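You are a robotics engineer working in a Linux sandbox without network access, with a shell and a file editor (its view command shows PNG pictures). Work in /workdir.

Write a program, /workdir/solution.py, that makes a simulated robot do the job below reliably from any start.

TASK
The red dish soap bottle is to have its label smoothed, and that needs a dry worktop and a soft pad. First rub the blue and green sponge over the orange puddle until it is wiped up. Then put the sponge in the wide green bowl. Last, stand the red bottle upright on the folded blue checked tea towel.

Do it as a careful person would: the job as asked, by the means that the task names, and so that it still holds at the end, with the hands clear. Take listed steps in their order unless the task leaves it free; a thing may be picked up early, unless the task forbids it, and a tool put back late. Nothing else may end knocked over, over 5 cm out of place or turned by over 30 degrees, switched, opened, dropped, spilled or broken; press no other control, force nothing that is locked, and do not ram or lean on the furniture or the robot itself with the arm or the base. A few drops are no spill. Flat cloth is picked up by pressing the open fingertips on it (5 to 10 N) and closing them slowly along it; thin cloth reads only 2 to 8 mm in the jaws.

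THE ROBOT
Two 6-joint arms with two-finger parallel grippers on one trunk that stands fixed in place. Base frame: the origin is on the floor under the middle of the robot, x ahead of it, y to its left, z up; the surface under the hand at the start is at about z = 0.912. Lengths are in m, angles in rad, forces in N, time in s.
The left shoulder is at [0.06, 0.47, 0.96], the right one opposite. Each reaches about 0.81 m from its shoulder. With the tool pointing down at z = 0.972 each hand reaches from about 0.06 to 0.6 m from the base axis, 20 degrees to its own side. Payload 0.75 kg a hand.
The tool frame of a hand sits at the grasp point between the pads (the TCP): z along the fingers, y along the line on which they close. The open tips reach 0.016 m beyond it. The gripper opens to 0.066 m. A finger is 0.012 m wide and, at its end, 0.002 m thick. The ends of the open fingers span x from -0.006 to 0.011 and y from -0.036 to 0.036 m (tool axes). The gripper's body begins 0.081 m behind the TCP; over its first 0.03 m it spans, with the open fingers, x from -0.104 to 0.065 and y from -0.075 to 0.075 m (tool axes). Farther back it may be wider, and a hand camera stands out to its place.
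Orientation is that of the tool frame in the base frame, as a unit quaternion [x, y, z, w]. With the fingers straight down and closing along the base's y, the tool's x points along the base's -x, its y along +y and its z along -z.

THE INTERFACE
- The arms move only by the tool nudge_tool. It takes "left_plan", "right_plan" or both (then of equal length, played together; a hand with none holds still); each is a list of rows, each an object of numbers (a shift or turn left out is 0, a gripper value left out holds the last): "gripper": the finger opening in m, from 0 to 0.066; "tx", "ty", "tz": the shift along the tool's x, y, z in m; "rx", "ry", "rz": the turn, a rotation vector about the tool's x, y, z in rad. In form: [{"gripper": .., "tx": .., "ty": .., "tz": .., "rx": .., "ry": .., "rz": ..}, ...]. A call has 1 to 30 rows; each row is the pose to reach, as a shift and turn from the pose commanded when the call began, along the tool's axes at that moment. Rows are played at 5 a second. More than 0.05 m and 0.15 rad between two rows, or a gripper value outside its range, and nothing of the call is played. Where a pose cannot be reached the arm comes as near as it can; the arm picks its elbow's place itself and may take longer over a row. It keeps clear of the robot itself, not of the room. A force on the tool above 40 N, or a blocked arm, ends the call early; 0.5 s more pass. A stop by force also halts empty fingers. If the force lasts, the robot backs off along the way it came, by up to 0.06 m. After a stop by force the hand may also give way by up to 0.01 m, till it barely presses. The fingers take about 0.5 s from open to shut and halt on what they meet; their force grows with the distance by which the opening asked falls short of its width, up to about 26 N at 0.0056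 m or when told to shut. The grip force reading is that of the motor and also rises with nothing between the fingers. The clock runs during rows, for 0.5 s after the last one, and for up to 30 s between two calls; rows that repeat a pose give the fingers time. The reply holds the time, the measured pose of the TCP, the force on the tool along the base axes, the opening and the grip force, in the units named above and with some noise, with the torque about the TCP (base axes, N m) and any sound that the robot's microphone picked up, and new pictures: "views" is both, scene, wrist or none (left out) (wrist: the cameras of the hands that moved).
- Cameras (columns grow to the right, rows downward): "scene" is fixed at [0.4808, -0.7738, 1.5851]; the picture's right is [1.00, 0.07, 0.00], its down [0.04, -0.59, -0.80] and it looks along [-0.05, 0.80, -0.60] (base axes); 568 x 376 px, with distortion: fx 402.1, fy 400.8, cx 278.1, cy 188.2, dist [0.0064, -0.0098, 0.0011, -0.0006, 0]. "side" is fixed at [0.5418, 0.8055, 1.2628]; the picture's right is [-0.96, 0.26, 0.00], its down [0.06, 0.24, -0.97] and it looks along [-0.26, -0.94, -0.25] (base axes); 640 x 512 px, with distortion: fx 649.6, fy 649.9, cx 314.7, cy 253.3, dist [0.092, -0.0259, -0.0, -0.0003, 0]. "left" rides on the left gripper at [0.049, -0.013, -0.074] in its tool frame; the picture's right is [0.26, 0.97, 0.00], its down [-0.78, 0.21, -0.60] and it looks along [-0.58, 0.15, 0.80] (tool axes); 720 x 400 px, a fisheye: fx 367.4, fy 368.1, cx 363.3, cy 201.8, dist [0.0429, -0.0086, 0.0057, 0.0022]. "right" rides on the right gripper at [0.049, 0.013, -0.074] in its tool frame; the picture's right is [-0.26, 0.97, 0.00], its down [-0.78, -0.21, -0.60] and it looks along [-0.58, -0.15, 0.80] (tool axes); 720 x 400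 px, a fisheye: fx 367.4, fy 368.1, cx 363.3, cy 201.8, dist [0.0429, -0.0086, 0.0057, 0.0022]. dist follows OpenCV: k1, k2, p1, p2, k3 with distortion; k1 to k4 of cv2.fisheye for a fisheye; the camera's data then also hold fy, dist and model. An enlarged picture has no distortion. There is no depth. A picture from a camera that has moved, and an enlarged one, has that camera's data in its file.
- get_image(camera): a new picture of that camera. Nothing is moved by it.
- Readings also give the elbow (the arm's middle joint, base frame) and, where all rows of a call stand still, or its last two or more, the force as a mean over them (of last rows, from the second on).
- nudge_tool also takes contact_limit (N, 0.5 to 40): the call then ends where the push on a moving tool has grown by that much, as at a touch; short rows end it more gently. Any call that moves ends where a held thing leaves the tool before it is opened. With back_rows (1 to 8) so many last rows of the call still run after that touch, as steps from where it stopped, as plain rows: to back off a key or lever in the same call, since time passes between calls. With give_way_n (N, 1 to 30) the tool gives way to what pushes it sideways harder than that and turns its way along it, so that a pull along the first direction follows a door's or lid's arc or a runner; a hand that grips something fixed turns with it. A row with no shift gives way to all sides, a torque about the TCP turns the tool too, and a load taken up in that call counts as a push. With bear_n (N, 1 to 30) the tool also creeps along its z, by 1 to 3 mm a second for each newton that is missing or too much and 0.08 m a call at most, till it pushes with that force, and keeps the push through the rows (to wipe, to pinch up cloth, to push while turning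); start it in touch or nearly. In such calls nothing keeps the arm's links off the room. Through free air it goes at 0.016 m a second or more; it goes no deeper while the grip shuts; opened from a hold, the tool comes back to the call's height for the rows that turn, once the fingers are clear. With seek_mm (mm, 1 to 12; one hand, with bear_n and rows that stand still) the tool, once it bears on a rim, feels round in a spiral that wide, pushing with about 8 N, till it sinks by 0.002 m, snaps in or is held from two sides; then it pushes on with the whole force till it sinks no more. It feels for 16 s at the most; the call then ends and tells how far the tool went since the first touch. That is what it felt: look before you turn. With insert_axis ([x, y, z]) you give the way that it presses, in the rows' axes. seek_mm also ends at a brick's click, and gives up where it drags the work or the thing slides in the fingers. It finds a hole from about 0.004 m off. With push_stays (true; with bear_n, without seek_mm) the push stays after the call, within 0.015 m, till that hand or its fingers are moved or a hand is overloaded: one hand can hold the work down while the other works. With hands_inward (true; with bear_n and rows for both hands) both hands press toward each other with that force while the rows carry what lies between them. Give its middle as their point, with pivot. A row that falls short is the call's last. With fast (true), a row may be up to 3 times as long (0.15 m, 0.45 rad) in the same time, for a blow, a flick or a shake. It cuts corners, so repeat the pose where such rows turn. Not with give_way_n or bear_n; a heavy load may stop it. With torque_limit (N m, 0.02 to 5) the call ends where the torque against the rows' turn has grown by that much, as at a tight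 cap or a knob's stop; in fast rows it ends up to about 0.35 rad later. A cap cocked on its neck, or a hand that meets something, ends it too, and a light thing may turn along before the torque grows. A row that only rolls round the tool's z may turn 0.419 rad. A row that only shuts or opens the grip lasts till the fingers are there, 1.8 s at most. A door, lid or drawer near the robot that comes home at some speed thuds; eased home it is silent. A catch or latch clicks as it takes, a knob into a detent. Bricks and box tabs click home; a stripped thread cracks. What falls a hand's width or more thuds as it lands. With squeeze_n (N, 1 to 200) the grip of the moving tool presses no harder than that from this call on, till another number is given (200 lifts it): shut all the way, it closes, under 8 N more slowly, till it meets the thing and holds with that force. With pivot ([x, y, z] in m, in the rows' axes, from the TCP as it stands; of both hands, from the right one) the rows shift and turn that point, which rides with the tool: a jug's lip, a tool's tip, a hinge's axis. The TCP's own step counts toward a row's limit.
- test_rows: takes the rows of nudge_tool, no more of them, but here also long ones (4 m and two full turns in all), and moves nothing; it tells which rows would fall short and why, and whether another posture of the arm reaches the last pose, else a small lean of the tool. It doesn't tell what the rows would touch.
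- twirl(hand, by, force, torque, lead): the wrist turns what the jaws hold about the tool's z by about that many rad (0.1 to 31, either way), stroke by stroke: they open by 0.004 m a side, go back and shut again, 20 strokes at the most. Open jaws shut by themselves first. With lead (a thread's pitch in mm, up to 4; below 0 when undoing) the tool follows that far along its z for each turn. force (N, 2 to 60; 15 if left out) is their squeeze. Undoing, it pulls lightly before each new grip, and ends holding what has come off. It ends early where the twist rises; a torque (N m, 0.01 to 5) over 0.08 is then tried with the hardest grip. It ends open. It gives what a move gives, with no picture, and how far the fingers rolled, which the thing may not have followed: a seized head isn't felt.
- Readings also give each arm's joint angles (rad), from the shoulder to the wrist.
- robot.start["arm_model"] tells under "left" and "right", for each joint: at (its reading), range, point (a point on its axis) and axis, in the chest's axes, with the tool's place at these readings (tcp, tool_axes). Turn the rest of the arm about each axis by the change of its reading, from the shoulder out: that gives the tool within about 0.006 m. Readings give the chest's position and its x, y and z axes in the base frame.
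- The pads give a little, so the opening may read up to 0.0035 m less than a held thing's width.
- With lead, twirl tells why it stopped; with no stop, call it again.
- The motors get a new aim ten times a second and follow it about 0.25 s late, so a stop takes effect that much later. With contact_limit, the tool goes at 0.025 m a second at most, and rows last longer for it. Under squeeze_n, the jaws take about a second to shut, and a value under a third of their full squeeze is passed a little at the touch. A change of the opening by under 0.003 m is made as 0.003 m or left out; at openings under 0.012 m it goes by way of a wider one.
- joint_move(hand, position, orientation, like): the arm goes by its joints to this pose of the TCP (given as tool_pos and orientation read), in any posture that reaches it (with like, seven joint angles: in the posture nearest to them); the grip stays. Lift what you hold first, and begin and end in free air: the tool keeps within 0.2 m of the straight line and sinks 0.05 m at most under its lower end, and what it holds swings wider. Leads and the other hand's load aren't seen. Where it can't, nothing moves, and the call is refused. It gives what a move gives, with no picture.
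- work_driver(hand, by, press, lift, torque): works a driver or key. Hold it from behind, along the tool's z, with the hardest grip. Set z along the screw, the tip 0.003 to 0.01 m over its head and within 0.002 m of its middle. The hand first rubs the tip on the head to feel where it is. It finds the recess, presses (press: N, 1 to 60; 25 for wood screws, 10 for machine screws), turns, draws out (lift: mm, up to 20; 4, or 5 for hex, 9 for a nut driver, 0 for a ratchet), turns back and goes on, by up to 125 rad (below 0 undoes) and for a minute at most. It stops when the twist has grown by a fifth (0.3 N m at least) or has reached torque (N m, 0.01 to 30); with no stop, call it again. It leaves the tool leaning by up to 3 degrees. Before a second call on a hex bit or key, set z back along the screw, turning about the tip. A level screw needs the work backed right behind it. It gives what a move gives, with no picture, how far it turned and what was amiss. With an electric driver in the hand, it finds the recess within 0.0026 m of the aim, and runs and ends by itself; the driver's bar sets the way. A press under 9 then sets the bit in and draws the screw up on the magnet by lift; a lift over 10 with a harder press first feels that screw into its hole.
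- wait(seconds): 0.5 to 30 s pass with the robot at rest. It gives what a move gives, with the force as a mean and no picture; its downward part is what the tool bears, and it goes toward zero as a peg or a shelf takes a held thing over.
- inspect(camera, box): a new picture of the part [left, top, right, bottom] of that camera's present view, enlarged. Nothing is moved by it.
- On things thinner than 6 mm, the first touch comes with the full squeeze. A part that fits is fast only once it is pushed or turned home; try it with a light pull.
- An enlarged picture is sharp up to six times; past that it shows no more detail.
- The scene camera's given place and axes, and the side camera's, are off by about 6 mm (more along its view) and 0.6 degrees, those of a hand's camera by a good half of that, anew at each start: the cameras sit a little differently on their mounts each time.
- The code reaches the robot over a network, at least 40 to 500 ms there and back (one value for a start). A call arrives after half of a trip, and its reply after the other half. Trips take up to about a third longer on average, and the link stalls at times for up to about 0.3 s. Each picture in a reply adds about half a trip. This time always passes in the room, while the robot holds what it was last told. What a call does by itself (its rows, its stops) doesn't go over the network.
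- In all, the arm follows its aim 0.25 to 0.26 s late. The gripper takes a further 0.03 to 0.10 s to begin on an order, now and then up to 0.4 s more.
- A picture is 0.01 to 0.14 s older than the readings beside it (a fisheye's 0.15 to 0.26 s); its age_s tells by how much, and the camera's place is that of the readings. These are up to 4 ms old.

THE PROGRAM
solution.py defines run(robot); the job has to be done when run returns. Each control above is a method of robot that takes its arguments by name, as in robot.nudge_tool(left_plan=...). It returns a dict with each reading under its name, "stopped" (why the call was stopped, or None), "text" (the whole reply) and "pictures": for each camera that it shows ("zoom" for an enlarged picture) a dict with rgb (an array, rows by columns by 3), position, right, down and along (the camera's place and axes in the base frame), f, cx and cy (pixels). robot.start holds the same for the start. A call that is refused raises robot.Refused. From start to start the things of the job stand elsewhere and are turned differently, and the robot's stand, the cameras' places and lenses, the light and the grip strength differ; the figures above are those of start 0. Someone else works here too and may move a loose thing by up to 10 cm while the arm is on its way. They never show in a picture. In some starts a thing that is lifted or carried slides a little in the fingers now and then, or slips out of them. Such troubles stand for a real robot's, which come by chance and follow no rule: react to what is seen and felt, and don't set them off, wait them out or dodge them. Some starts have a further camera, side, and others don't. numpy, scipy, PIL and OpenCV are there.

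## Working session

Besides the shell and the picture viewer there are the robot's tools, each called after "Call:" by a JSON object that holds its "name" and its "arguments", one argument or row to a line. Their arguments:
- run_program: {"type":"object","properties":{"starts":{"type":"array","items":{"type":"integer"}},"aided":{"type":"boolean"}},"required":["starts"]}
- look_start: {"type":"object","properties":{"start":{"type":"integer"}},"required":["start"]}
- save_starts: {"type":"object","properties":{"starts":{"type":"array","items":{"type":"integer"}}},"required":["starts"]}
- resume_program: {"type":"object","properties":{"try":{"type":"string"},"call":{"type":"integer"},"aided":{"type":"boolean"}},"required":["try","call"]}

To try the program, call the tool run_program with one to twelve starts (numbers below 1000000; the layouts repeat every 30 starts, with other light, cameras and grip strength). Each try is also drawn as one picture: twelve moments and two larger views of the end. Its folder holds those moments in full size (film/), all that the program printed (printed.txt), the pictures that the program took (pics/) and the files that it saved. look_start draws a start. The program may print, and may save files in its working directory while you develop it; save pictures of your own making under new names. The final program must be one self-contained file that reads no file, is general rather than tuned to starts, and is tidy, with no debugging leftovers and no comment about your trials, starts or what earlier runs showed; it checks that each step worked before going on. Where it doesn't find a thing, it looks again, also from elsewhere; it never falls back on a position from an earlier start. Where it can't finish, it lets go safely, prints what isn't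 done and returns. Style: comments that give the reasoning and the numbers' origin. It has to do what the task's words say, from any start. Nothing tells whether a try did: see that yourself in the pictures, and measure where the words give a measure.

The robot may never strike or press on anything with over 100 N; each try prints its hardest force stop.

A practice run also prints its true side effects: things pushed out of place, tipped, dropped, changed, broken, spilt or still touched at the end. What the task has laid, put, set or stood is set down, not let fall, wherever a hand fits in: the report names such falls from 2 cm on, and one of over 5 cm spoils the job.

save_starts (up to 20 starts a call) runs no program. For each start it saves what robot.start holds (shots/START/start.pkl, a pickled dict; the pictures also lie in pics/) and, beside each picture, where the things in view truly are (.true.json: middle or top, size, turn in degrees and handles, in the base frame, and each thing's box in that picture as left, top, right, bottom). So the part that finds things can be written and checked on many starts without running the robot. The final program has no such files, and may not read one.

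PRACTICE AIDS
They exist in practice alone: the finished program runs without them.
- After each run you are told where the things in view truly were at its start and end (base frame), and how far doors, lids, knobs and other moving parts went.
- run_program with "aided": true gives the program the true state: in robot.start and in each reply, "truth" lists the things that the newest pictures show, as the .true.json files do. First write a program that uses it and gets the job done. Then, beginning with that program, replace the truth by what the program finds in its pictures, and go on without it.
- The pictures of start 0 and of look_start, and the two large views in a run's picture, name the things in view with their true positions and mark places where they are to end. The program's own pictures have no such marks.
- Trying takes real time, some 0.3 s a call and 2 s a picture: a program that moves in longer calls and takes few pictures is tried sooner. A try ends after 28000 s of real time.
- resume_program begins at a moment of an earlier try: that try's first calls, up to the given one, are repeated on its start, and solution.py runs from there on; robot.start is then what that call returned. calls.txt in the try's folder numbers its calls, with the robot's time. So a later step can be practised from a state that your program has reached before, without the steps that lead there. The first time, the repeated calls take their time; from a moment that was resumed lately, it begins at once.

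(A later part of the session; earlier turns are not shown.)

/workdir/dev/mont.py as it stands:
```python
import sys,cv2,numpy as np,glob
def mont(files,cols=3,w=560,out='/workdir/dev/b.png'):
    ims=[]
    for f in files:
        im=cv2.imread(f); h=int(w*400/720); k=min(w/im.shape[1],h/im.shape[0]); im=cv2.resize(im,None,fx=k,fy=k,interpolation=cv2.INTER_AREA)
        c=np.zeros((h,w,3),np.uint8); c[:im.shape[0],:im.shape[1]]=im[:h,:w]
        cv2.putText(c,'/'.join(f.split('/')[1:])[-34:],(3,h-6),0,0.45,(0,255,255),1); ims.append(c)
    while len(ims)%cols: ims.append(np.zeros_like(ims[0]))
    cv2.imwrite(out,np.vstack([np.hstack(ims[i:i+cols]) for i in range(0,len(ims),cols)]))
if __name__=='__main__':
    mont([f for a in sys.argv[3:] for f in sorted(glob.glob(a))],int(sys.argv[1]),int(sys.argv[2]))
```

View /workdir/dev/b.png

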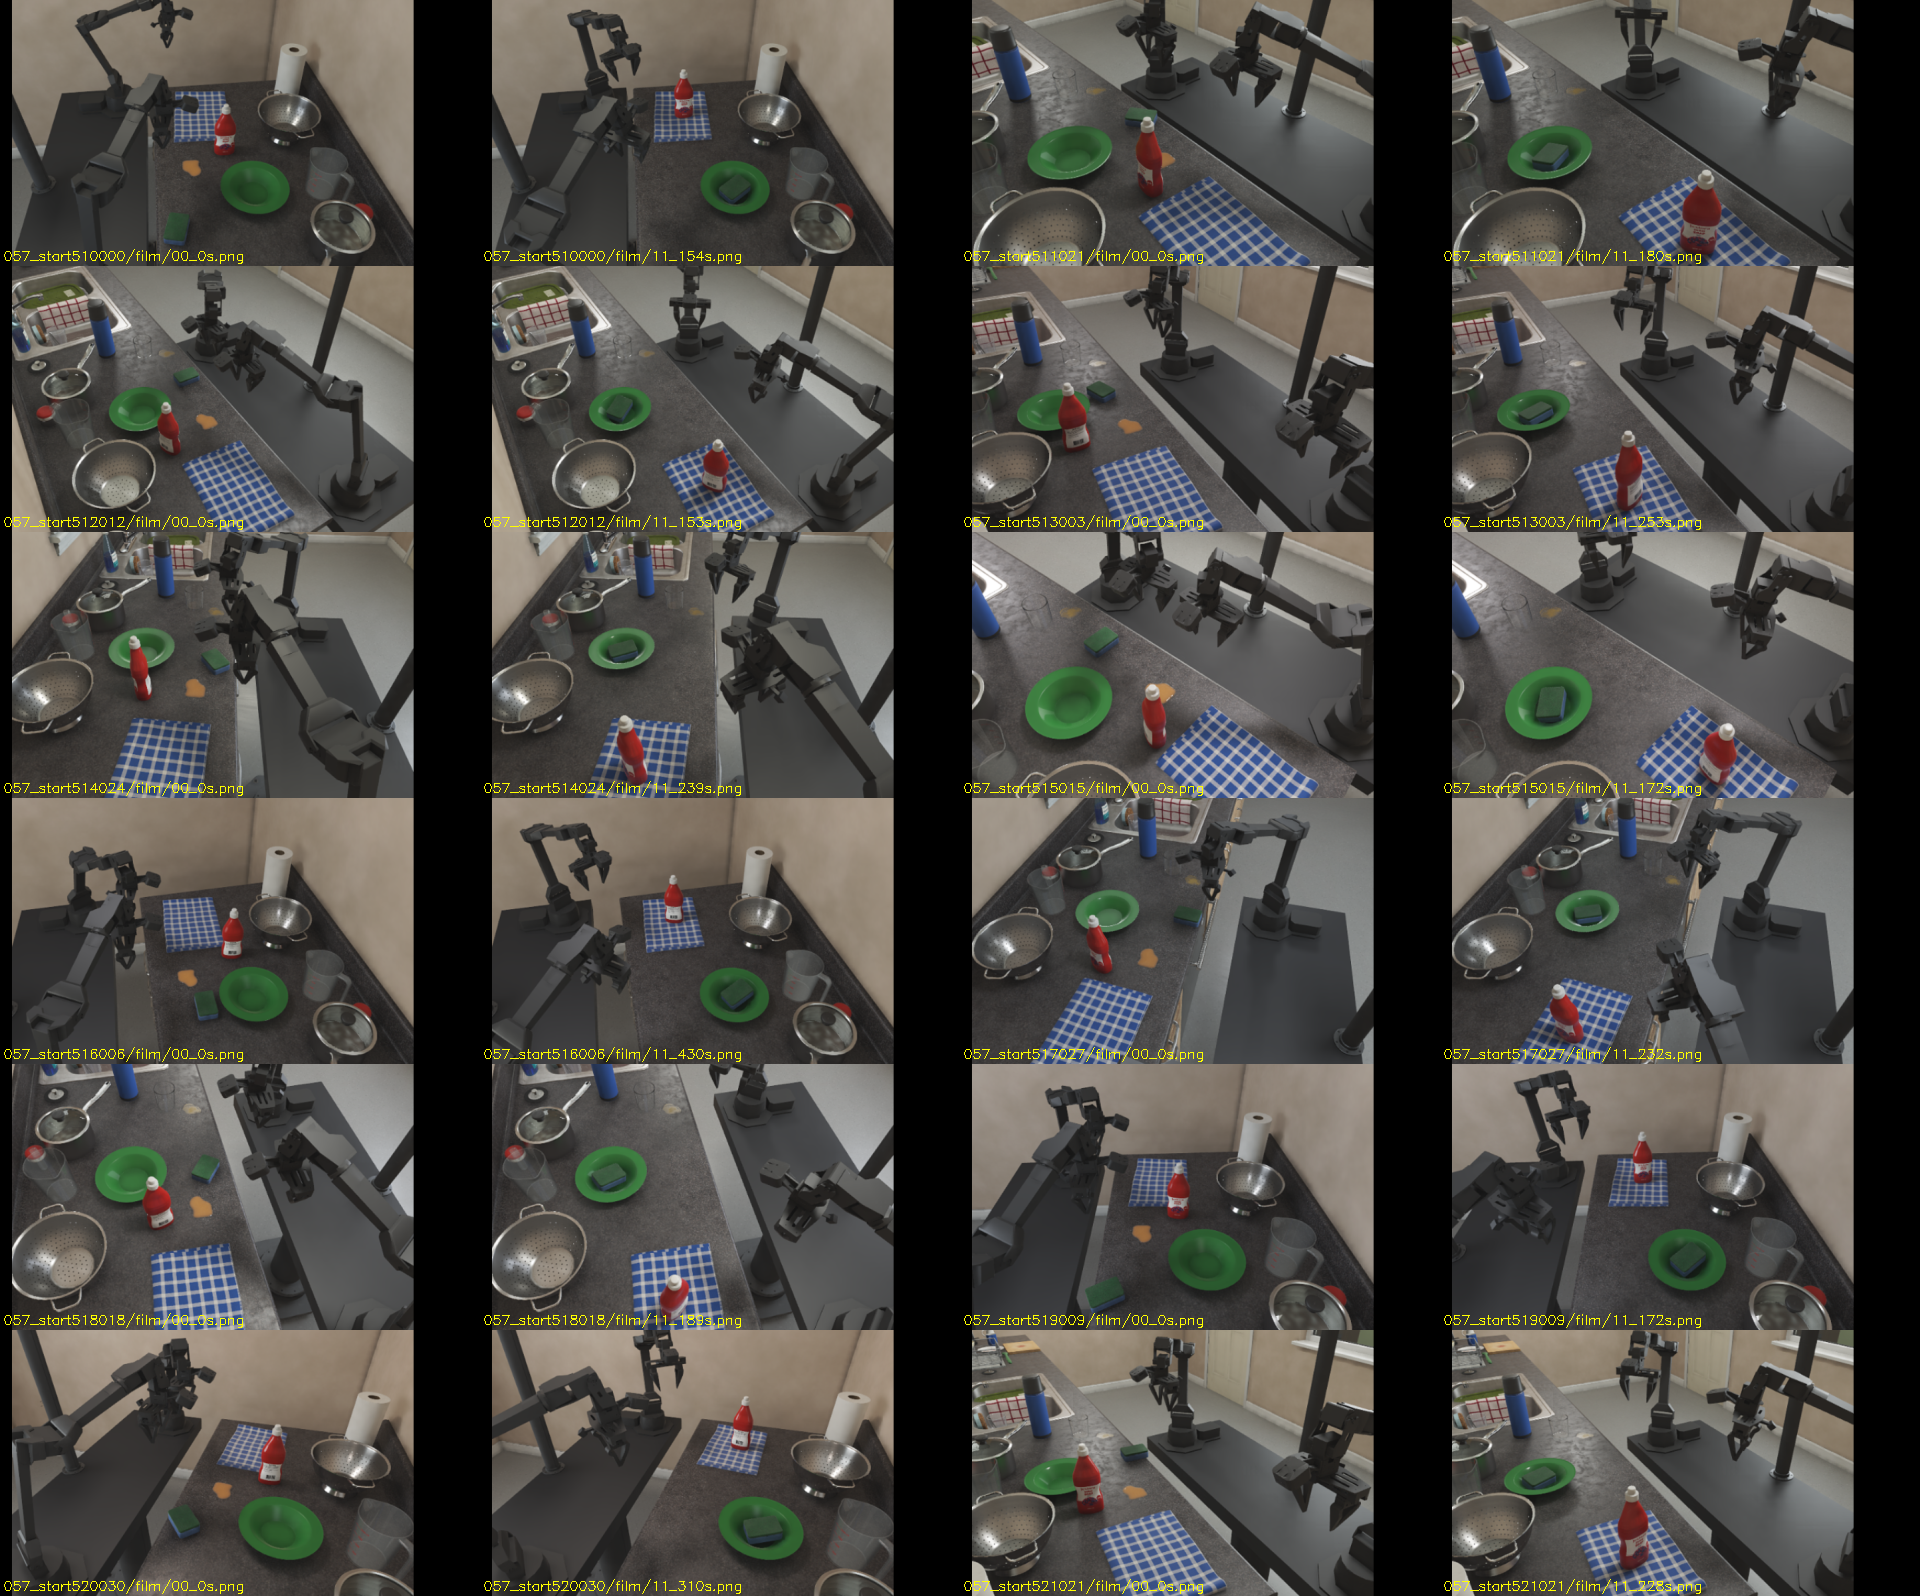

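Call:
{"name": "run_program", "arguments": {
  "starts": [630001,630011,630013,630016,630017,630019,630020,630022,630023,630025,630028,630029]
}}

```text
start 630001: the program ran to its end; ended at 165 s after 112 calls; force stops 0; side effects: none; picture: runs/058_start630001/film.png
truly, at the start (base frame, m): block sponge middle [0.333, -0.234, 0.928]; pasta bowl middle [0.6, -0.2, 0.934], turned -90.0 degrees; dish soap squeeze bottle middle [0.492, 0.023, 1.024], turned 85.0 degrees; tea towel middle [0.468, 0.25, 0.915], its own corners [[0.343, 0.092, 0.913], [0.348, 0.093, 0.915], [0.347, 0.1, 0.916], [0.347, 0.105, 0.918]], 26% lying open; dishwasher program dial middle [0.285, -0.395, 0.795], turned to 0.0 degrees (shut 0.0, open 240.0)
truly, at the end (base frame, m): block sponge middle [0.607, -0.196, 0.939]; pasta bowl middle [0.6, -0.2, 0.934], turned -90.0 degrees; dish soap squeeze bottle middle [0.479, 0.26, 1.027], turned 105.0 degrees; tea towel middle [0.468, 0.25, 0.915], its own corners [[0.343, 0.092, 0.913], [0.348, 0.093, 0.915], [0.347, 0.1, 0.916], [0.347, 0.105, 0.918]], 26% lying open; dishwasher program dial middle [0.285, -0.395, 0.795], turned to 0.0 degrees (shut 0.0, open 240.0); tumbler middle [0.44, -0.54, 0.958], turned -90.0 degrees
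truly, parts that move: dishwasher program dial turns from 0 (shut) to 240 (open) degrees: 0 at the start, 0 to 0 on the way, 0 at the end; top left unit drawer slides from 0 (shut) to 600 (open) mm: 0 at the start, 0 to 0 on the way, 0 at the end; second left unit drawer slides from 0 (shut) to 600 (open) mm: 0 at the start, 0 to 0 on the way, 0 at the end; dial turns from 0 (shut) to 355 (open) degrees: 0 at the start, 0 to 0 on the way, 0 at the end
Done: the puddle is wiped up, the sponge is in the bowl, and the bottle stands on the towel.

start 630011: the program ran to its end; ended at 177 s after 138 calls; force stops 0; side effects: none; picture: runs/058_start630011/film.png
truly, at the start (base frame, m): block sponge middle [0.355, -0.325, 0.928]; pasta bowl middle [0.65, -0.25, 0.934], turned -90.0 degrees; dish soap squeeze bottle middle [0.604, -0.078, 1.024], turned 165.0 degrees; tea towel middle [0.518, 0.2, 0.915], its own corners [[0.393, 0.042, 0.913], [0.398, 0.043, 0.915], [0.397, 0.05, 0.916], [0.397, 0.055, 0.918]], 26% lying open; dishwasher program dial middle [0.335, -0.445, 0.795], turned to 0.0 degrees (shut 0.0, open 240.0)
truly, at the end (base frame, m): block sponge middle [0.651, -0.253, 0.937]; pasta bowl middle [0.65, -0.25, 0.934], turned -90.0 degrees; dish soap squeeze bottle middle [0.531, 0.2, 1.027], turned -174.0 degrees; tea towel middle [0.518, 0.2, 0.915], its own corners [[0.393, 0.042, 0.913], [0.398, 0.043, 0.915], [0.397, 0.05, 0.916], [0.397, 0.055, 0.918]], 26% lying open; dishwasher program dial middle [0.335, -0.445, 0.795], turned to 0.0 degrees (shut 0.0, open 240.0); tumbler middle [0.49, -0.59, 0.958], turned -90.0 degrees
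truly, parts that move: dishwasher program dial turns from 0 (shut) to 240 (open) degrees: 0 at the start, 0 to 0 on the way, 0 at the end; top left unit drawer slides from 0 (shut) to 600 (open) mm: 0 at the start, 0 to 0 on the way, 0 at the end; dishwasher power button slides from 0 (shut) to 2 (open) mm: -0 at the start, -0 to -0 on the way, -0 at the end; dishwasher start button slides from 0 (shut) to 2 (open) mm: -0 at the start, -0 to -0 on the way, -0 at the end; second left unit drawer slides from 0 (shut) to 600 (open) mm: 0 at the start, 0 to 0 on the way, 0 at the end; dial turns from 0 (shut) to 355 (open) degrees: 0 at the start, 0 to 0 on the way, 0 at the end
Done: the puddle is wiped up, the sponge is in the bowl, and the bottle stands on the towel.

start 630013: the program ran to its end; ended at 227 s after 169 calls; force stops 0; side effects: none; picture: runs/058_start630013/film.png
truly, at the start (base frame, m): block sponge middle [0.32, -0.2, 0.928]; pasta bowl middle [0.6, -0.2, 0.934], turned -90.0 degrees; dish soap squeeze bottle middle [0.59, -0.007, 1.024], turned -167.0 degrees; tea towel middle [0.468, 0.25, 0.915], its own corners [[0.343, 0.092, 0.913], [0.348, 0.093, 0.915], [0.347, 0.1, 0.916], [0.347, 0.105, 0.918]], 26% lying open; dishwasher program dial middle [0.285, -0.395, 0.795], turned to 0.0 degrees (shut 0.0, open 240.0); tumbler middle [0.44, -0.54, 0.958], turned -90.0 degrees
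truly, at the end (base frame, m): block sponge middle [0.599, -0.201, 0.936]; pasta bowl middle [0.6, -0.2, 0.934], turned -90.0 degrees; dish soap squeeze bottle middle [0.477, 0.25, 1.027], turned -126.0 degrees; tea towel middle [0.468, 0.249, 0.915], its own corners [[0.342, 0.091, 0.913], [0.347, 0.092, 0.915], [0.346, 0.099, 0.916], [0.347, 0.104, 0.918]], 26% lying open; dishwasher program dial middle [0.285, -0.395, 0.795], turned to 0.0 degrees (shut 0.0, open 240.0); tumbler middle [0.44, -0.54, 0.958], turned -90.0 degrees
truly, parts that move: dishwasher program dial turns from 0 (shut) to 240 (open) degrees: 0 at the start, 0 to 0 on the way, 0 at the end; top left unit drawer slides from 0 (shut) to 600 (open) mm: 0 at the start, 0 to 0 on the way, 0 at the end; dishwasher power button slides from 0 (shut) to 2 (open) mm: -0 at the start, -0 to -0 on the way, -0 at the end; second left unit drawer slides from 0 (shut) to 600 (open) mm: 0 at the start, 0 to 0 on the way, 0 at the end; dial turns from 0 (shut) to 355 (open) degrees: 0 at the start, 0 to 0 on the way, 0 at the end
Setback: the bottle has slid in the fingers.
Done: the puddle is wiped up, the sponge is in the bowl, and the bottle stands on the towel.

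start 630016: the program ran to its end; ended at 249 s after 154 calls; force stops 0; side effects: none; picture: runs/058_start630016/film.png
truly, at the start (base frame, m): block sponge middle [0.324, -0.193, 0.928]; pasta bowl middle [0.6, -0.2, 0.934], turned -90.0 degrees; dish soap squeeze bottle middle [0.527, -0.031, 1.024], turned 84.0 degrees; tea towel middle [0.468, 0.25, 0.915], its own corners [[0.343, 0.092, 0.913], [0.348, 0.093, 0.915], [0.347, 0.1, 0.916], [0.347, 0.105, 0.918]], 26% lying open; tumbler middle [0.44, -0.54, 0.958], turned -90.0 degrees
truly, at the end (base frame, m): block sponge middle [0.605, -0.212, 0.94]; pasta bowl middle [0.6, -0.2, 0.934], turned -90.0 degrees; dish soap squeeze bottle middle [0.479, 0.252, 1.027], turned 112.0 degrees; tea towel middle [0.468, 0.25, 0.915], its own corners [[0.343, 0.092, 0.913], [0.348, 0.093, 0.915], [0.347, 0.1, 0.916], [0.347, 0.105, 0.918]], 26% lying open; dishwasher program dial middle [0.285, -0.395, 0.795], turned to 0.0 degrees (shut 0.0, open 240.0); tumbler middle [0.44, -0.54, 0.958], turned -90.0 degrees
truly, parts that move: top left unit drawer slides from 0 (shut) to 600 (open) mm: 0 at the start, 0 to 0 on the way, 0 at the end; dishwasher program dial turns from 0 (shut) to 240 (open) degrees: 0 at the start, 0 to 0 on the way, 0 at the end; second left unit drawer slides from 0 (shut) to 600 (open) mm: 0 at the start, 0 to 0 on the way, 0 at the end
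Done: the puddle is wiped up, the sponge is in the bowl, and the bottle stands on the towel.

start 630017: the program ran to its end; ended at 203 s after 120 calls; force stops 0; side effects: none; picture: runs/058_start630017/film.png
truly, at the start (base frame, m): block sponge middle [0.34, -0.215, 0.928]; pasta bowl middle [0.55, -0.15, 0.934], turned -90.0 degrees; dish soap squeeze bottle middle [0.452, 0.037, 1.024], turned -91.0 degrees; tea towel middle [0.418, 0.3, 0.915], its own corners [[0.293, 0.142, 0.913], [0.298, 0.143, 0.915], [0.297, 0.15, 0.916], [0.297, 0.155, 0.918]], 26% lying open; tumbler middle [0.39, -0.49, 0.958], turned -90.0 degrees
truly, at the end (base frame, m): block sponge middle [0.554, -0.138, 0.941]; pasta bowl middle [0.55, -0.15, 0.934], turned -90.0 degrees; dish soap squeeze bottle middle [0.437, 0.3, 1.027], turned -57.0 degrees; tea towel middle [0.418, 0.3, 0.915], its own corners [[0.293, 0.142, 0.913], [0.298, 0.143, 0.915], [0.297, 0.15, 0.916], [0.297, 0.155, 0.918]], 26% lying open; tumbler middle [0.39, -0.49, 0.958], turned -90.0 degrees; dishwasher program dial middle [0.235, -0.345, 0.795], turned to 0.0 degrees (shut 0.0, open 240.0)
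truly, parts that move: top left unit drawer slides from 0 (shut) to 600 (open) mm: 0 at the start, 0 to 0 on the way, 0 at the end; second left unit drawer slides from 0 (shut) to 600 (open) mm: 0 at the start, 0 to 0 on the way, 0 at the end; dishwasher program dial turns from 0 (shut) to 240 (open) degrees: 0 at the start, 0 to 0 on the way, 0 at the end
Done: the puddle is wiped up, the sponge is in the bowl, and the bottle stands on the towel.

start 630019: the program ran to its end; ended at 156 s after 108 calls; force stops 0; side effects: none; picture: runs/058_start630019/film.png
truly, at the start (base frame, m): block sponge middle [0.348, -0.195, 0.928]; pasta bowl middle [0.55, -0.15, 0.934], turned -90.0 degrees; dish soap squeeze bottle middle [0.491, 0.084, 1.024], turned -81.0 degrees; tea towel middle [0.418, 0.3, 0.915], its own corners [[0.293, 0.142, 0.913], [0.298, 0.143, 0.915], [0.297, 0.15, 0.916], [0.297, 0.155, 0.918]], 26% lying open; tumbler middle [0.39, -0.49, 0.958], turned -90.0 degrees
truly, at the end (base frame, m): block sponge middle [0.552, -0.151, 0.937]; pasta bowl middle [0.55, -0.15, 0.934], turned -90.0 degrees; dish soap squeeze bottle middle [0.427, 0.301, 1.027], turned -64.0 degrees; tea towel middle [0.418, 0.3, 0.915], its own corners [[0.293, 0.142, 0.913], [0.298, 0.143, 0.915], [0.297, 0.15, 0.916], [0.297, 0.155, 0.918]], 26% lying open; tumbler middle [0.39, -0.49, 0.958], turned -90.0 degrees; dishwasher program dial middle [0.235, -0.345, 0.795], turned to 0.0 degrees (shut 0.0, open 240.0)
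truly, parts that move: top left unit drawer slides from 0 (shut) to 600 (open) mm: 0 at the start, 0 to 0 on the way, 0 at the end; second left unit drawer slides from 0 (shut) to 600 (open) mm: 0 at the start, 0 to 0 on the way, 0 at the end; dial turns from 0 (shut) to 355 (open) degrees: 0 at the start, 0 to 0 on the way, 0 at the end; dishwasher program dial turns from 0 (shut) to 240 (open) degrees: 0 at the start, 0 to 0 on the way, 0 at the end
Done: the puddle is wiped up, the sponge is in the bowl, and the bottle stands on the towel.

start 630020: the program ran to its end; ended at 181 s after 144 calls; force stops 0; side effects: none; picture: runs/058_start630020/film.png
truly, at the start (base frame, m): block sponge middle [0.368, -0.282, 0.928]; pasta bowl middle [0.6, -0.2, 0.934], turned -90.0 degrees; dish soap squeeze bottle middle [0.553, -0.02, 1.024], turned 177.0 degrees; tea towel middle [0.468, 0.25, 0.915], its own corners [[0.343, 0.092, 0.913], [0.348, 0.093, 0.915], [0.347, 0.1, 0.916], [0.347, 0.105, 0.918]], 26% lying open; dishwasher program dial middle [0.285, -0.395, 0.795], turned to 0.0 degrees (shut 0.0, open 240.0)
truly, at the end (base frame, m): block sponge middle [0.61, -0.206, 0.94]; pasta bowl middle [0.6, -0.2, 0.934], turned -90.0 degrees; dish soap squeeze bottle middle [0.472, 0.243, 1.027], turned -149.0 degrees; tea towel middle [0.468, 0.25, 0.915], its own corners [[0.343, 0.092, 0.913], [0.348, 0.093, 0.915], [0.347, 0.1, 0.916], [0.347, 0.105, 0.918]], 26% lying open; dishwasher program dial middle [0.285, -0.395, 0.795], turned to 0.0 degrees (shut 0.0, open 240.0); tumbler middle [0.44, -0.54, 0.958], turned -90.0 degrees
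truly, parts that move: dishwasher program dial turns from 0 (shut) to 240 (open) degrees: 0 at the start, 0 to 0 on the way, 0 at the end; top left unit drawer slides from 0 (shut) to 600 (open) mm: 0 at the start, 0 to 0 on the way, 0 at the end; second left unit drawer slides from 0 (shut) to 600 (open) mm: 0 at the start, 0 to 0 on the way, 0 at the end; dial turns from 0 (shut) to 355 (open) degrees: 0 at the start, 0 to 0 on the way, 0 at the end
Done: the puddle is wiped up, the sponge is in the bowl, and the bottle stands on the towel.

start 630022: the program ran to its end; ended at 257 s after 201 calls; force stops 0; side effects: none; picture: runs/058_start630022/film.png
truly, at the start (base frame, m): block sponge middle [0.393, -0.292, 0.928]; pasta bowl middle [0.65, -0.2, 0.934], turned -90.0 degrees; dish soap squeeze bottle middle [0.608, 0.008, 1.024], turned -89.0 degrees; tea towel middle [0.518, 0.25, 0.915], its own corners [[0.393, 0.092, 0.913], [0.398, 0.093, 0.915], [0.397, 0.1, 0.916], [0.397, 0.105, 0.918]], 26% lying open; dishwasher program dial middle [0.335, -0.395, 0.795], turned to 0.0 degrees (shut 0.0, open 240.0)
truly, at the end (base frame, m): block sponge middle [0.651, -0.192, 0.939]; pasta bowl middle [0.65, -0.2, 0.934], turned -90.0 degrees; dish soap squeeze bottle middle [0.526, 0.245, 1.027], turned -80.0 degrees; tea towel middle [0.518, 0.25, 0.915], its own corners [[0.394, 0.092, 0.913], [0.399, 0.093, 0.915], [0.398, 0.1, 0.916], [0.398, 0.105, 0.918]], 26% lying open; dishwasher program dial middle [0.335, -0.395, 0.795], turned to 0.0 degrees (shut 0.0, open 240.0); tumbler middle [0.49, -0.54, 0.958], turned -90.0 degrees
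truly, parts that move: dishwasher program dial turns from 0 (shut) to 240 (open) degrees: 0 at the start, 0 to 0 on the way, 0 at the end; top left unit drawer slides from 0 (shut) to 600 (open) mm: 0 at the start, 0 to 0 on the way, 0 at the end; second left unit drawer slides from 0 (shut) to 600 (open) mm: 0 at the start, 0 to 0 on the way, 0 at the end; dial turns from 0 (shut) to 355 (open) degrees: 0 at the start, 0 to 0 on the way, 0 at the end
Setback: the bottle has slid in the fingers.
Setback: the bottle has slid in the fingers.
Done: the puddle is wiped up, the sponge is in the bowl, and the bottle stands on the towel.

start 630023: the program ran to its end; ended at 226 s after 165 calls; force stops 0; side effects: none; picture: runs/058_start630023/film.png
truly, at the start (base frame, m): block sponge middle [0.287, -0.251, 0.928]; pasta bowl middle [0.55, -0.25, 0.934], turned -90.0 degrees; dish soap squeeze bottle middle [0.49, -0.045, 1.024], turned -127.0 degrees; tea towel middle [0.418, 0.2, 0.915], its own corners [[0.293, 0.042, 0.913], [0.298, 0.043, 0.915], [0.297, 0.05, 0.916], [0.297, 0.055, 0.918]], 26% lying open
truly, at the end (base frame, m): block sponge middle [0.551, -0.253, 0.937]; pasta bowl middle [0.55, -0.25, 0.934], turned -90.0 degrees; dish soap squeeze bottle middle [0.43, 0.198, 1.027], turned -121.0 degrees; tea towel middle [0.418, 0.2, 0.915], its own corners [[0.293, 0.041, 0.913], [0.298, 0.043, 0.915], [0.297, 0.049, 0.916], [0.297, 0.054, 0.918]], 26% lying open; tumbler middle [0.39, -0.59, 0.958], turned -90.0 degrees
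truly, parts that move: top left unit drawer slides from 0 (shut) to 600 (open) mm: 0 at the start, 0 to 0 on the way, 0 at the end; dishwasher power button slides from 0 (shut) to 2 (open) mm: -0 at the start, -0 to -0 on the way, -0 at the end; dishwasher program dial turns from 0 (shut) to 240 (open) degrees: 0 at the start, 0 to 0 on the way, 0 at the end; second left unit drawer slides from 0 (shut) to 600 (open) mm: 0 at the start, 0 to 0 on the way, 0 at the end; dial turns from 0 (shut) to 355 (open) degrees: 0 at the start, 0 to 0 on the way, 0 at the end
Setback: the bottle has slid in the fingers.
Setback: the bottle has slid in the fingers.
Done: the puddle is wiped up, the sponge is in the bowl, and the bottle stands on the towel.

start 630025: the program ran to its end; ended at 224 s after 152 calls; force stops 0; side effects: none; picture: runs/058_start630025/film.png
truly, at the start (base frame, m): block sponge middle [0.305, -0.231, 0.928]; pasta bowl middle [0.6, -0.2, 0.934], turned -90.0 degrees; dish soap squeeze bottle middle [0.58, -0.024, 1.024], turned 134.0 degrees; tea towel middle [0.468, 0.25, 0.915], its own corners [[0.343, 0.092, 0.913], [0.348, 0.093, 0.915], [0.347, 0.1, 0.916], [0.347, 0.105, 0.918]], 26% lying open; dishwasher program dial middle [0.285, -0.395, 0.795], turned to 0.0 degrees (shut 0.0, open 240.0); tumbler middle [0.44, -0.54, 0.958], turned -90.0 degrees
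truly, at the end (base frame, m): block sponge middle [0.528, -0.214, 0.938]; pasta bowl middle [0.529, -0.208, 0.934], turned -91.0 degrees; dish soap squeeze bottle middle [0.471, 0.244, 1.028], turned 163.0 degrees; tea towel middle [0.468, 0.25, 0.915], its own corners [[0.343, 0.092, 0.913], [0.348, 0.093, 0.915], [0.347, 0.1, 0.916], [0.347, 0.105, 0.918]], 26% lying open; dishwasher program dial middle [0.285, -0.395, 0.795], turned to 0.0 degrees (shut 0.0, open 240.0); tumbler middle [0.44, -0.54, 0.958], turned -90.0 degrees
truly, parts that move: dishwasher program dial turns from 0 (shut) to 240 (open) degrees: 0 at the start, 0 to 0 on the way, 0 at the end; top left unit drawer slides from 0 (shut) to 600 (open) mm: 0 at the start, 0 to 0 on the way, 0 at the end; dishwasher power button slides from 0 (shut) to 2 (open) mm: -0 at the start, -0 to -0 on the way, -0 at the end; second left unit drawer slides from 0 (shut) to 600 (open) mm: 0 at the start, 0 to 0 on the way, 0 at the end; dial turns from 0 (shut) to 355 (open) degrees: 0 at the start, 0 to 0 on the way, 0 at the end
Done: the puddle is wiped up, the sponge is in the bowl, and the bottle stands on the towel.

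start 630028: the program ran to its end; ended at 154 s after 122 calls; force stops 0; side effects: none; picture: runs/058_start630028/film.png
truly, at the start (base frame, m): block sponge middle [0.375, -0.267, 0.928]; pasta bowl middle [0.55, -0.2, 0.934], turned -90.0 degrees; dish soap squeeze bottle middle [0.493, -0.02, 1.024], turned -155.0 degrees; tea towel middle [0.418, 0.25, 0.915], its own corners [[0.293, 0.092, 0.913], [0.298, 0.093, 0.915], [0.297, 0.1, 0.916], [0.297, 0.105, 0.918]], 26% lying open; tumbler middle [0.39, -0.54, 0.958], turned -90.0 degrees
truly, at the end (base frame, m): block sponge middle [0.551, -0.198, 0.936]; pasta bowl middle [0.55, -0.2, 0.934], turned -90.0 degrees; dish soap squeeze bottle middle [0.419, 0.262, 1.027], turned -136.0 degrees; tea towel middle [0.418, 0.25, 0.915], its own corners [[0.293, 0.092, 0.913], [0.298, 0.093, 0.915], [0.297, 0.1, 0.916], [0.297, 0.105, 0.918]], 26% lying open; dishwasher program dial middle [0.235, -0.395, 0.795], turned to 0.0 degrees (shut 0.0, open 240.0); tumbler middle [0.39, -0.54, 0.958], turned -90.0 degrees
truly, parts that move: top left unit drawer slides from 0 (shut) to 600 (open) mm: 0 at the start, 0 to 0 on the way, 0 at the end; dishwasher program dial turns from 0 (shut) to 240 (open) degrees: 0 at the start, 0 to 0 on the way, 0 at the end
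Done: the puddle is wiped up, the sponge is in the bowl, and the bottle stands on the towel.

start 630029: the program ran to its end; ended at 230 s after 150 calls; force stops 0; side effects: none; picture: runs/058_start630029/film.png
truly, at the start (base frame, m): block sponge middle [0.413, -0.264, 0.928]; pasta bowl middle [0.6, -0.25, 0.934], turned -90.0 degrees; dish soap squeeze bottle middle [0.585, -0.072, 1.024], turned -21.0 degrees; tea towel middle [0.468, 0.2, 0.915], its own corners [[0.343, 0.042, 0.913], [0.348, 0.043, 0.915], [0.347, 0.05, 0.916], [0.347, 0.055, 0.918]], 26% lying open
truly, at the end (base frame, m): block sponge middle [0.599, -0.25, 0.936]; pasta bowl middle [0.6, -0.25, 0.934], turned -90.0 degrees; dish soap squeeze bottle middle [0.482, 0.205, 1.028], turned 2.0 degrees; tea towel middle [0.468, 0.2, 0.915], its own corners [[0.343, 0.042, 0.913], [0.348, 0.043, 0.915], [0.347, 0.05, 0.916], [0.348, 0.055, 0.918]], 26% lying open; dishwasher program dial middle [0.285, -0.445, 0.795], turned to 0.0 degrees (shut 0.0, open 240.0); tumbler middle [0.44, -0.59, 0.958], turned -90.0 degrees
truly, parts that move: top left unit drawer slides from 0 (shut) to 600 (open) mm: 0 at the start, 0 to 0 on the way, 0 at the end; second left unit drawer slides from 0 (shut) to 600 (open) mm: 0 at the start, 0 to 0 on the way, 0 at the end; dial turns from 0 (shut) to 355 (open) degrees: 0 at the start, 0 to 0 on the way, 0 at the end; dishwasher program dial turns from 0 (shut) to 240 (open) degrees: 0 at the start, 0 to 0 on the way, 0 at the end
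Done: the puddle is wiped up, the sponge is in the bowl, and the bottle stands on the towel.
```

```bash
cd /workdir && P=runs/058_start630025; ls $P/pics | grep -E "scene.png" | tr '\n' ' '; echo; awk '{printf "%s:%s:%s ", $1,$2,substr($4,1,5)}' $P/calls.txt | cut -c1-1300; python3 dev/mont.py 4 480 $(ls $P/pics/*_scene.png | sed -n '6,21p')
```

```text
000_scene.png 004_scene.png 005_scene.png 006_scene.png 007_scene.png 013_scene.png 014_scene.png 015_scene.png 030_scene.png 031_scene.png 048_scene.png 051_scene.png 052_scene.png 056_scene.png 059_scene.png 061_scene.png 074_scene.png 075_scene.png 076_scene.png 077_scene.png 078_scene.png 129_scene.png 138_scene.png 139_scene.png 140_scene.png 166_scene.png 175_scene.png 176_scene.png 
1:3.8:nudge 2:6.7:nudge 3:7.0:get_i 4:7.5:get_i 5:7.9:get_i 6:8.2:get_i 7:8.6:get_i 8:11.2:nudge 9:11.5:get_i 10:14.6:nudge 11:14.8:get_i 12:15.3:get_i 13:15.7:get_i 14:18.9:nudge 15:19.1:get_i 16:21.6:nudge 17:21.9:get_i 18:23.7:nudge 19:24.0:get_i 20:29.8:nudge 21:30.0:get_i 22:31.8:nudge 23:33.6:nudge 24:35.3:nudge 25:35.5:get_i 26:36.0:get_i 27:38.9:nudge 28:41.1:nudge 29:47.9:nudge 30:54.6:nudge 31:61.3:nudge 32:62.4:nudge 33:64.2:nudge 34:65.8:nudge 35:67.3:nudge 36:70.3:nudge 37:71.6:nudge 38:71.8:get_i 39:72.2:get_i 40:72.5:get_i 41:72.9:get_i 42:73.3:get_i 43:75.5:nudge 44:80.2:nudge 45:80.4:get_i 46:80.8:get_i 47:84.6:nudge 48:84.9:get_i 49:88.8:nudge 50:89.0:get_i 51:91.3:nudge 52:92.8:nudge 53:94.7:nudge 54:96.8:nudge 55:98.4:nudge 56:100.3:nudge 57:102.3:nudge 58:104.6:nudge 59:107.6:nudge 60:107.8:get_i 61:108.2:get_i 62:108.5:get_i 63:109.0:get_i 64:109.6:get_i 65:113.1:nudge 66:113.3:get_i 67:115.9:joint 68:117.6:nudge 69:117.8:get_i 70:120.0:nudge 71:120.2:get_i 72:122.1:nudge 73:122.5:get_i 74:124.0:nudge 75:124.3:get_i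 76:126.0:nudge 77:126.2:get_i 78:127.7:nudge 79:128.0:get_i 80:129.5:nudge 81:129.7:get_i 82:131.9:nudge 83:133.4:nudge 84:135.3:nudge 85:135.6:get_i 86:137.2:nudge 87:138.9:nudge 88:139.2:get_i 89:140.8:nudge 90:141.1:get_i 91:142.7:nudge 92:142
```

View /workdir/dev/b.png

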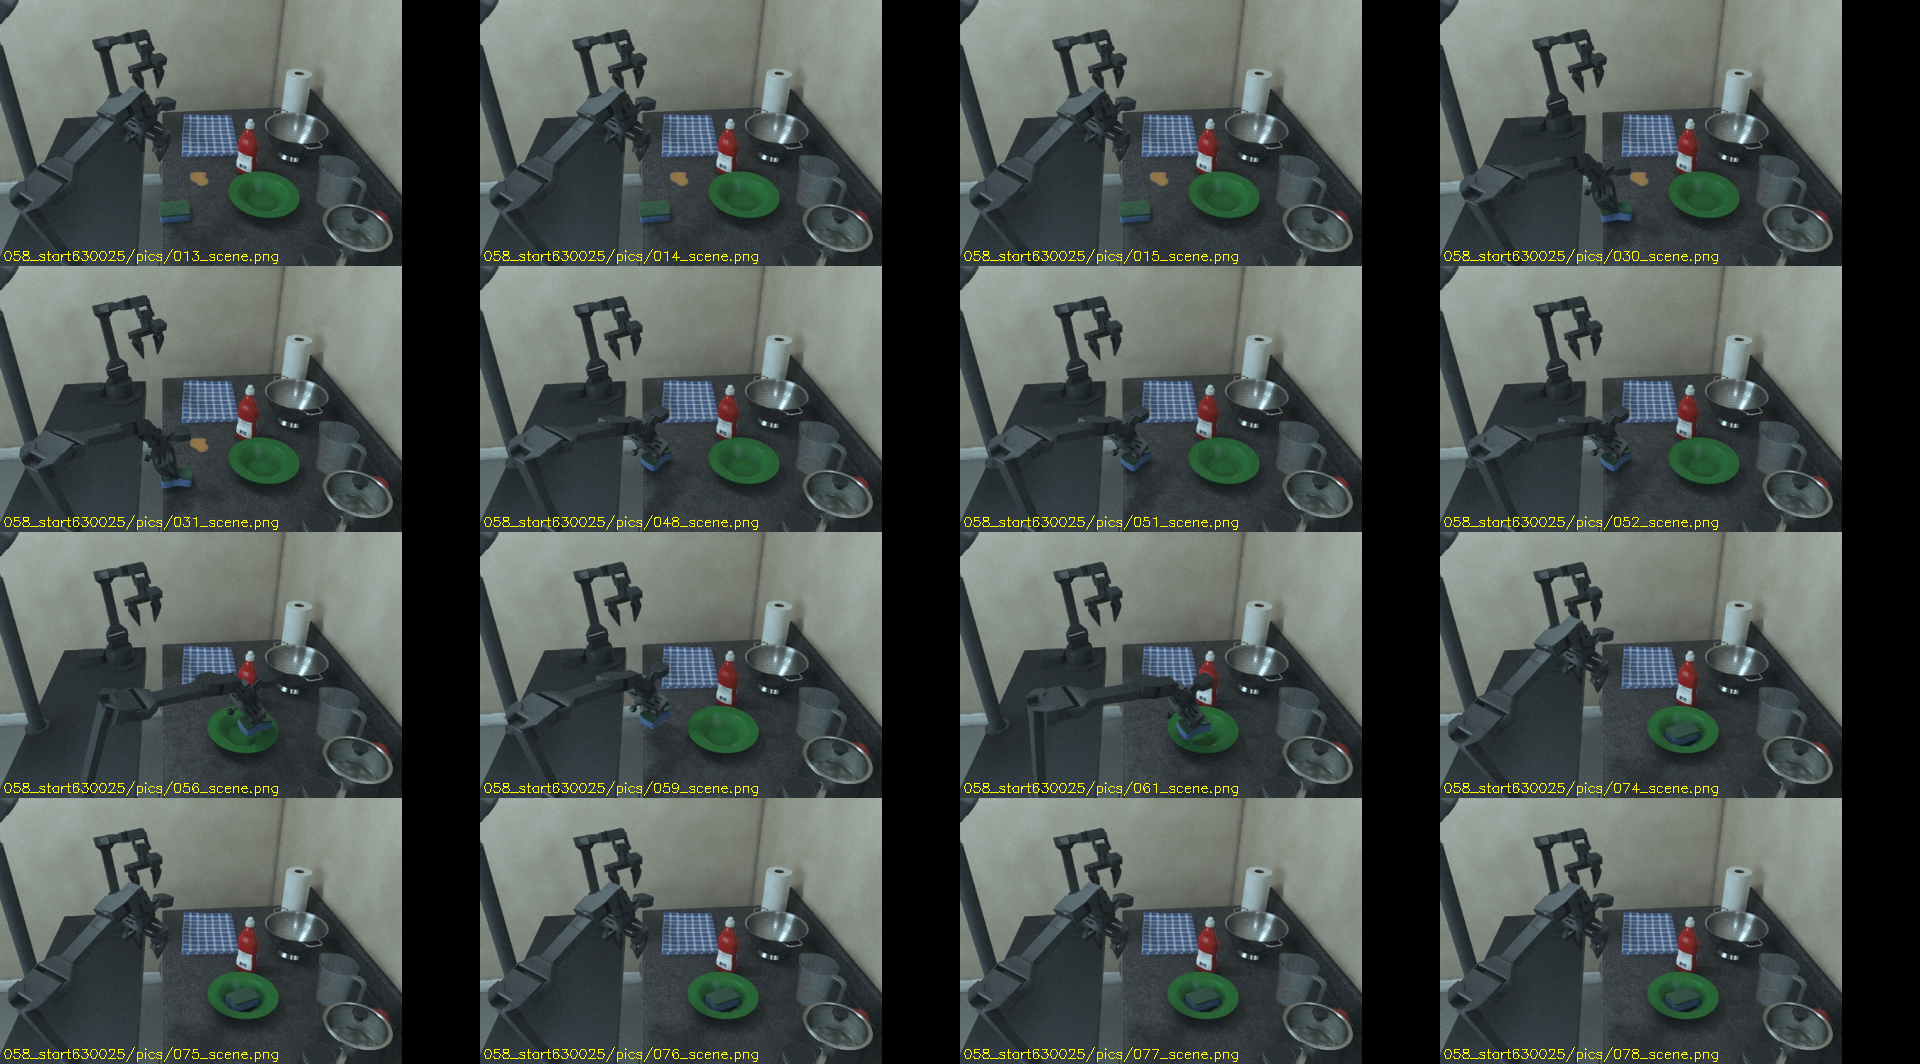

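```bash
cd /workdir && python3 dev/mont.py 4 480 $(for d in runs/058_*; do ls $d/film/00_* $d/film/11_*; done); cmp solution.py dev/final_v4.py && echo "final build in place"; echo "tries with slides: $(grep -l slid runs/05[78]_*/printed.txt | wc -l), slides: $(cat runs/05[78]_*/printed.txt | grep -c slid)"; cat runs/05[78]_*/printed.txt | sort | uniq -c
```

```text
final build in place
tries with slides: 8, slides: 12
     24 Done: the puddle is wiped up, the sponge is in the bowl, and the bottle stands on the towel.
     12 Setback: the bottle has slid in the fingers.
```

View /workdir/dev/b.png

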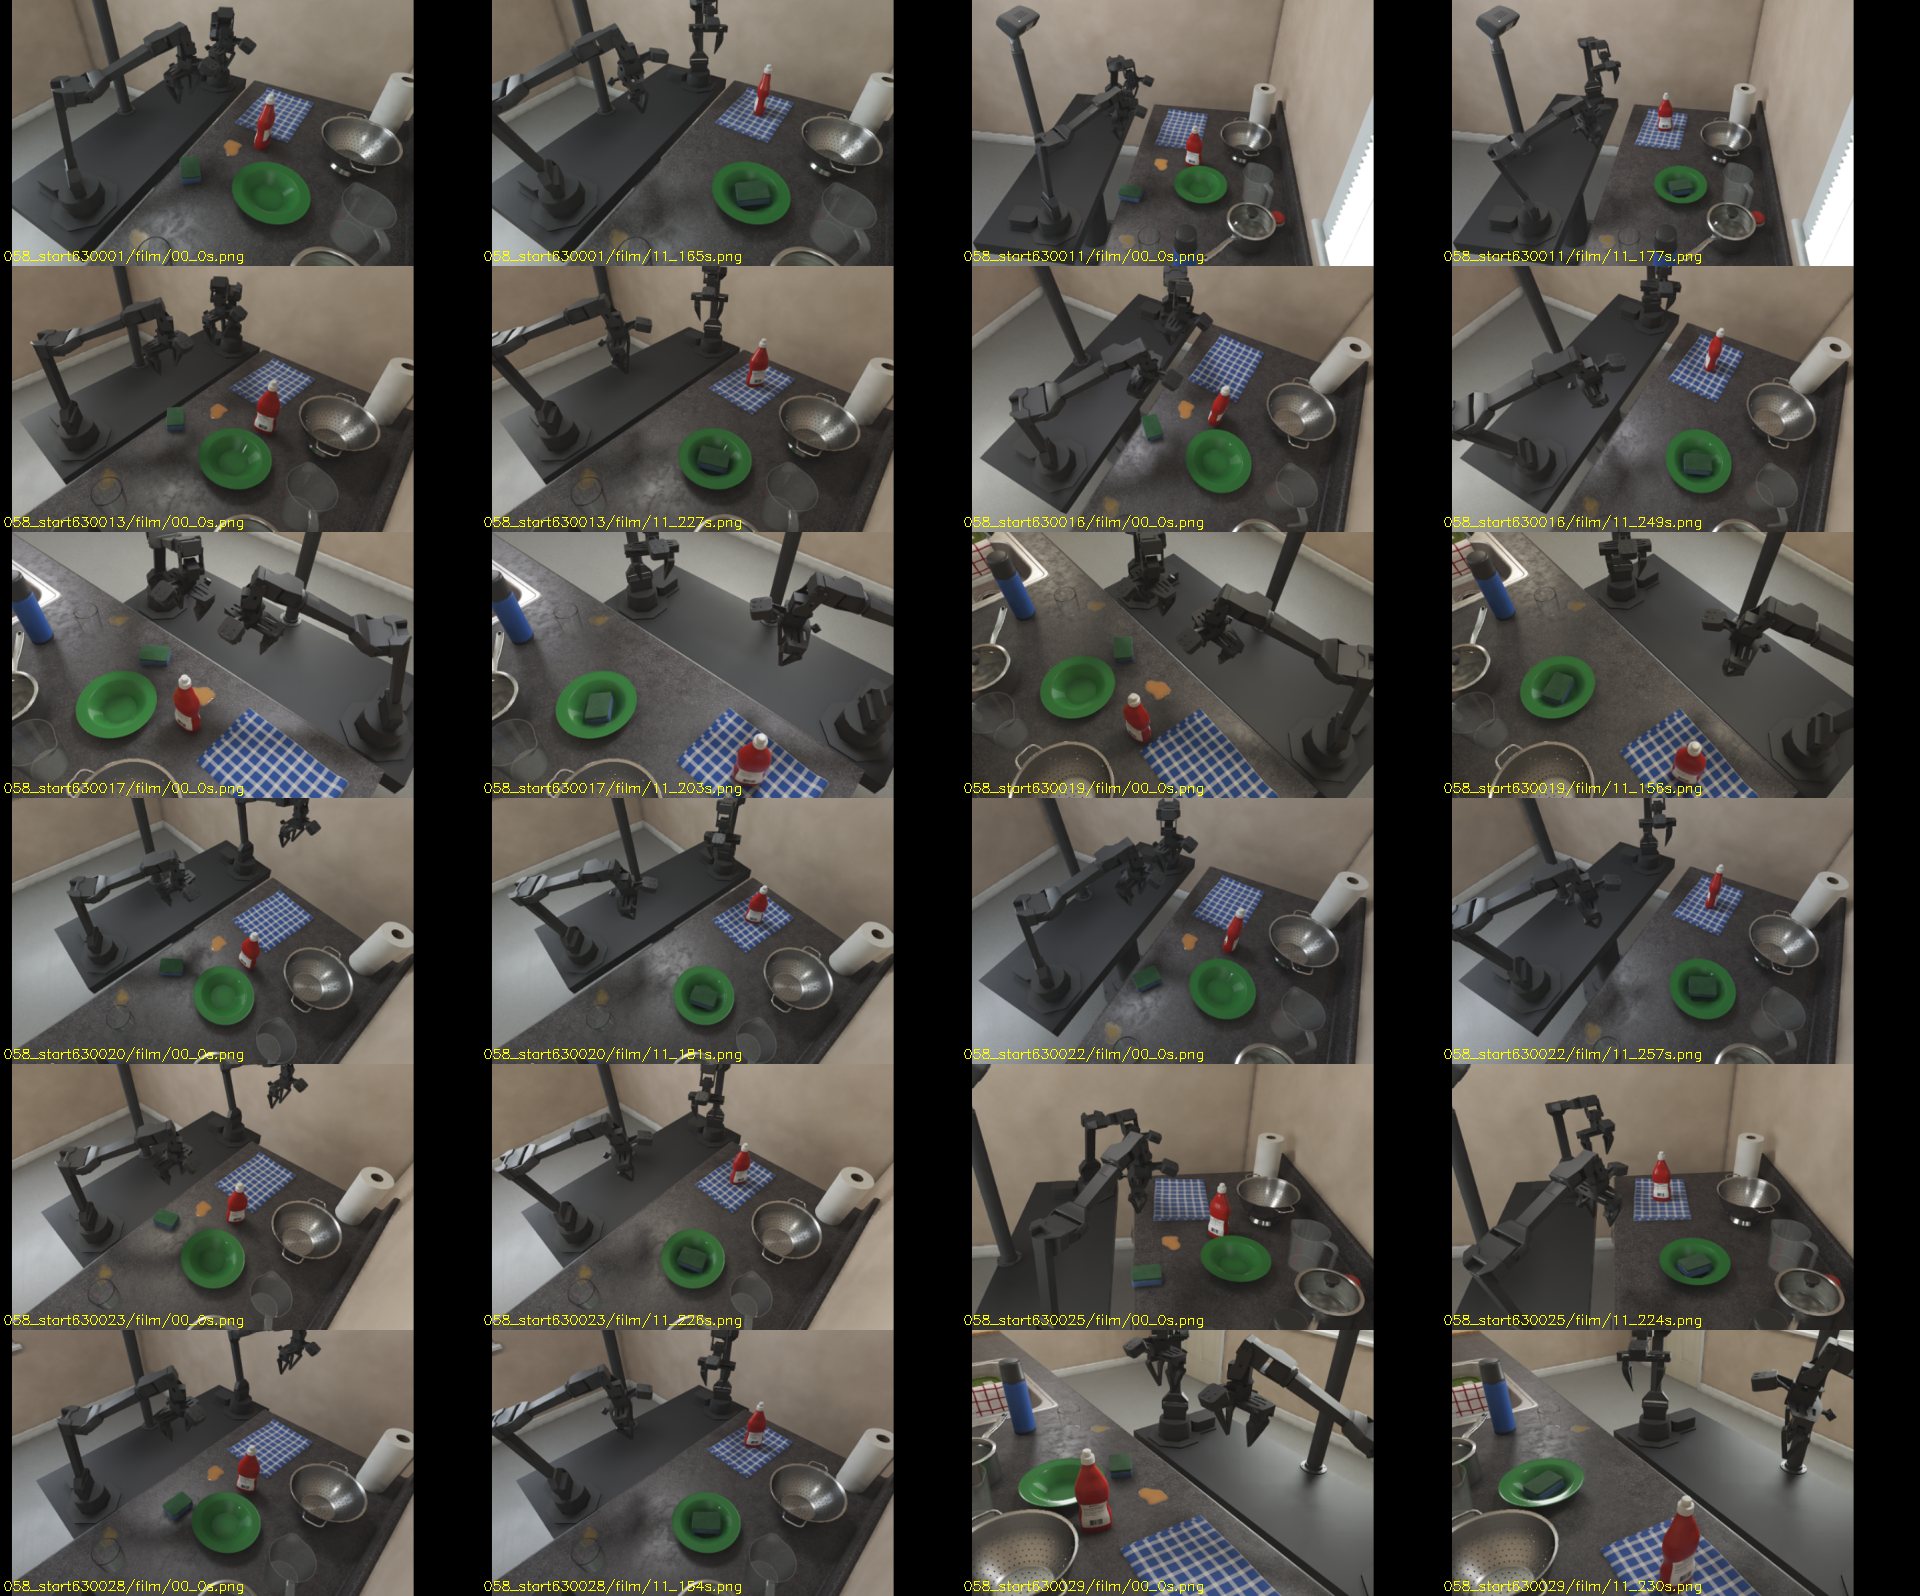

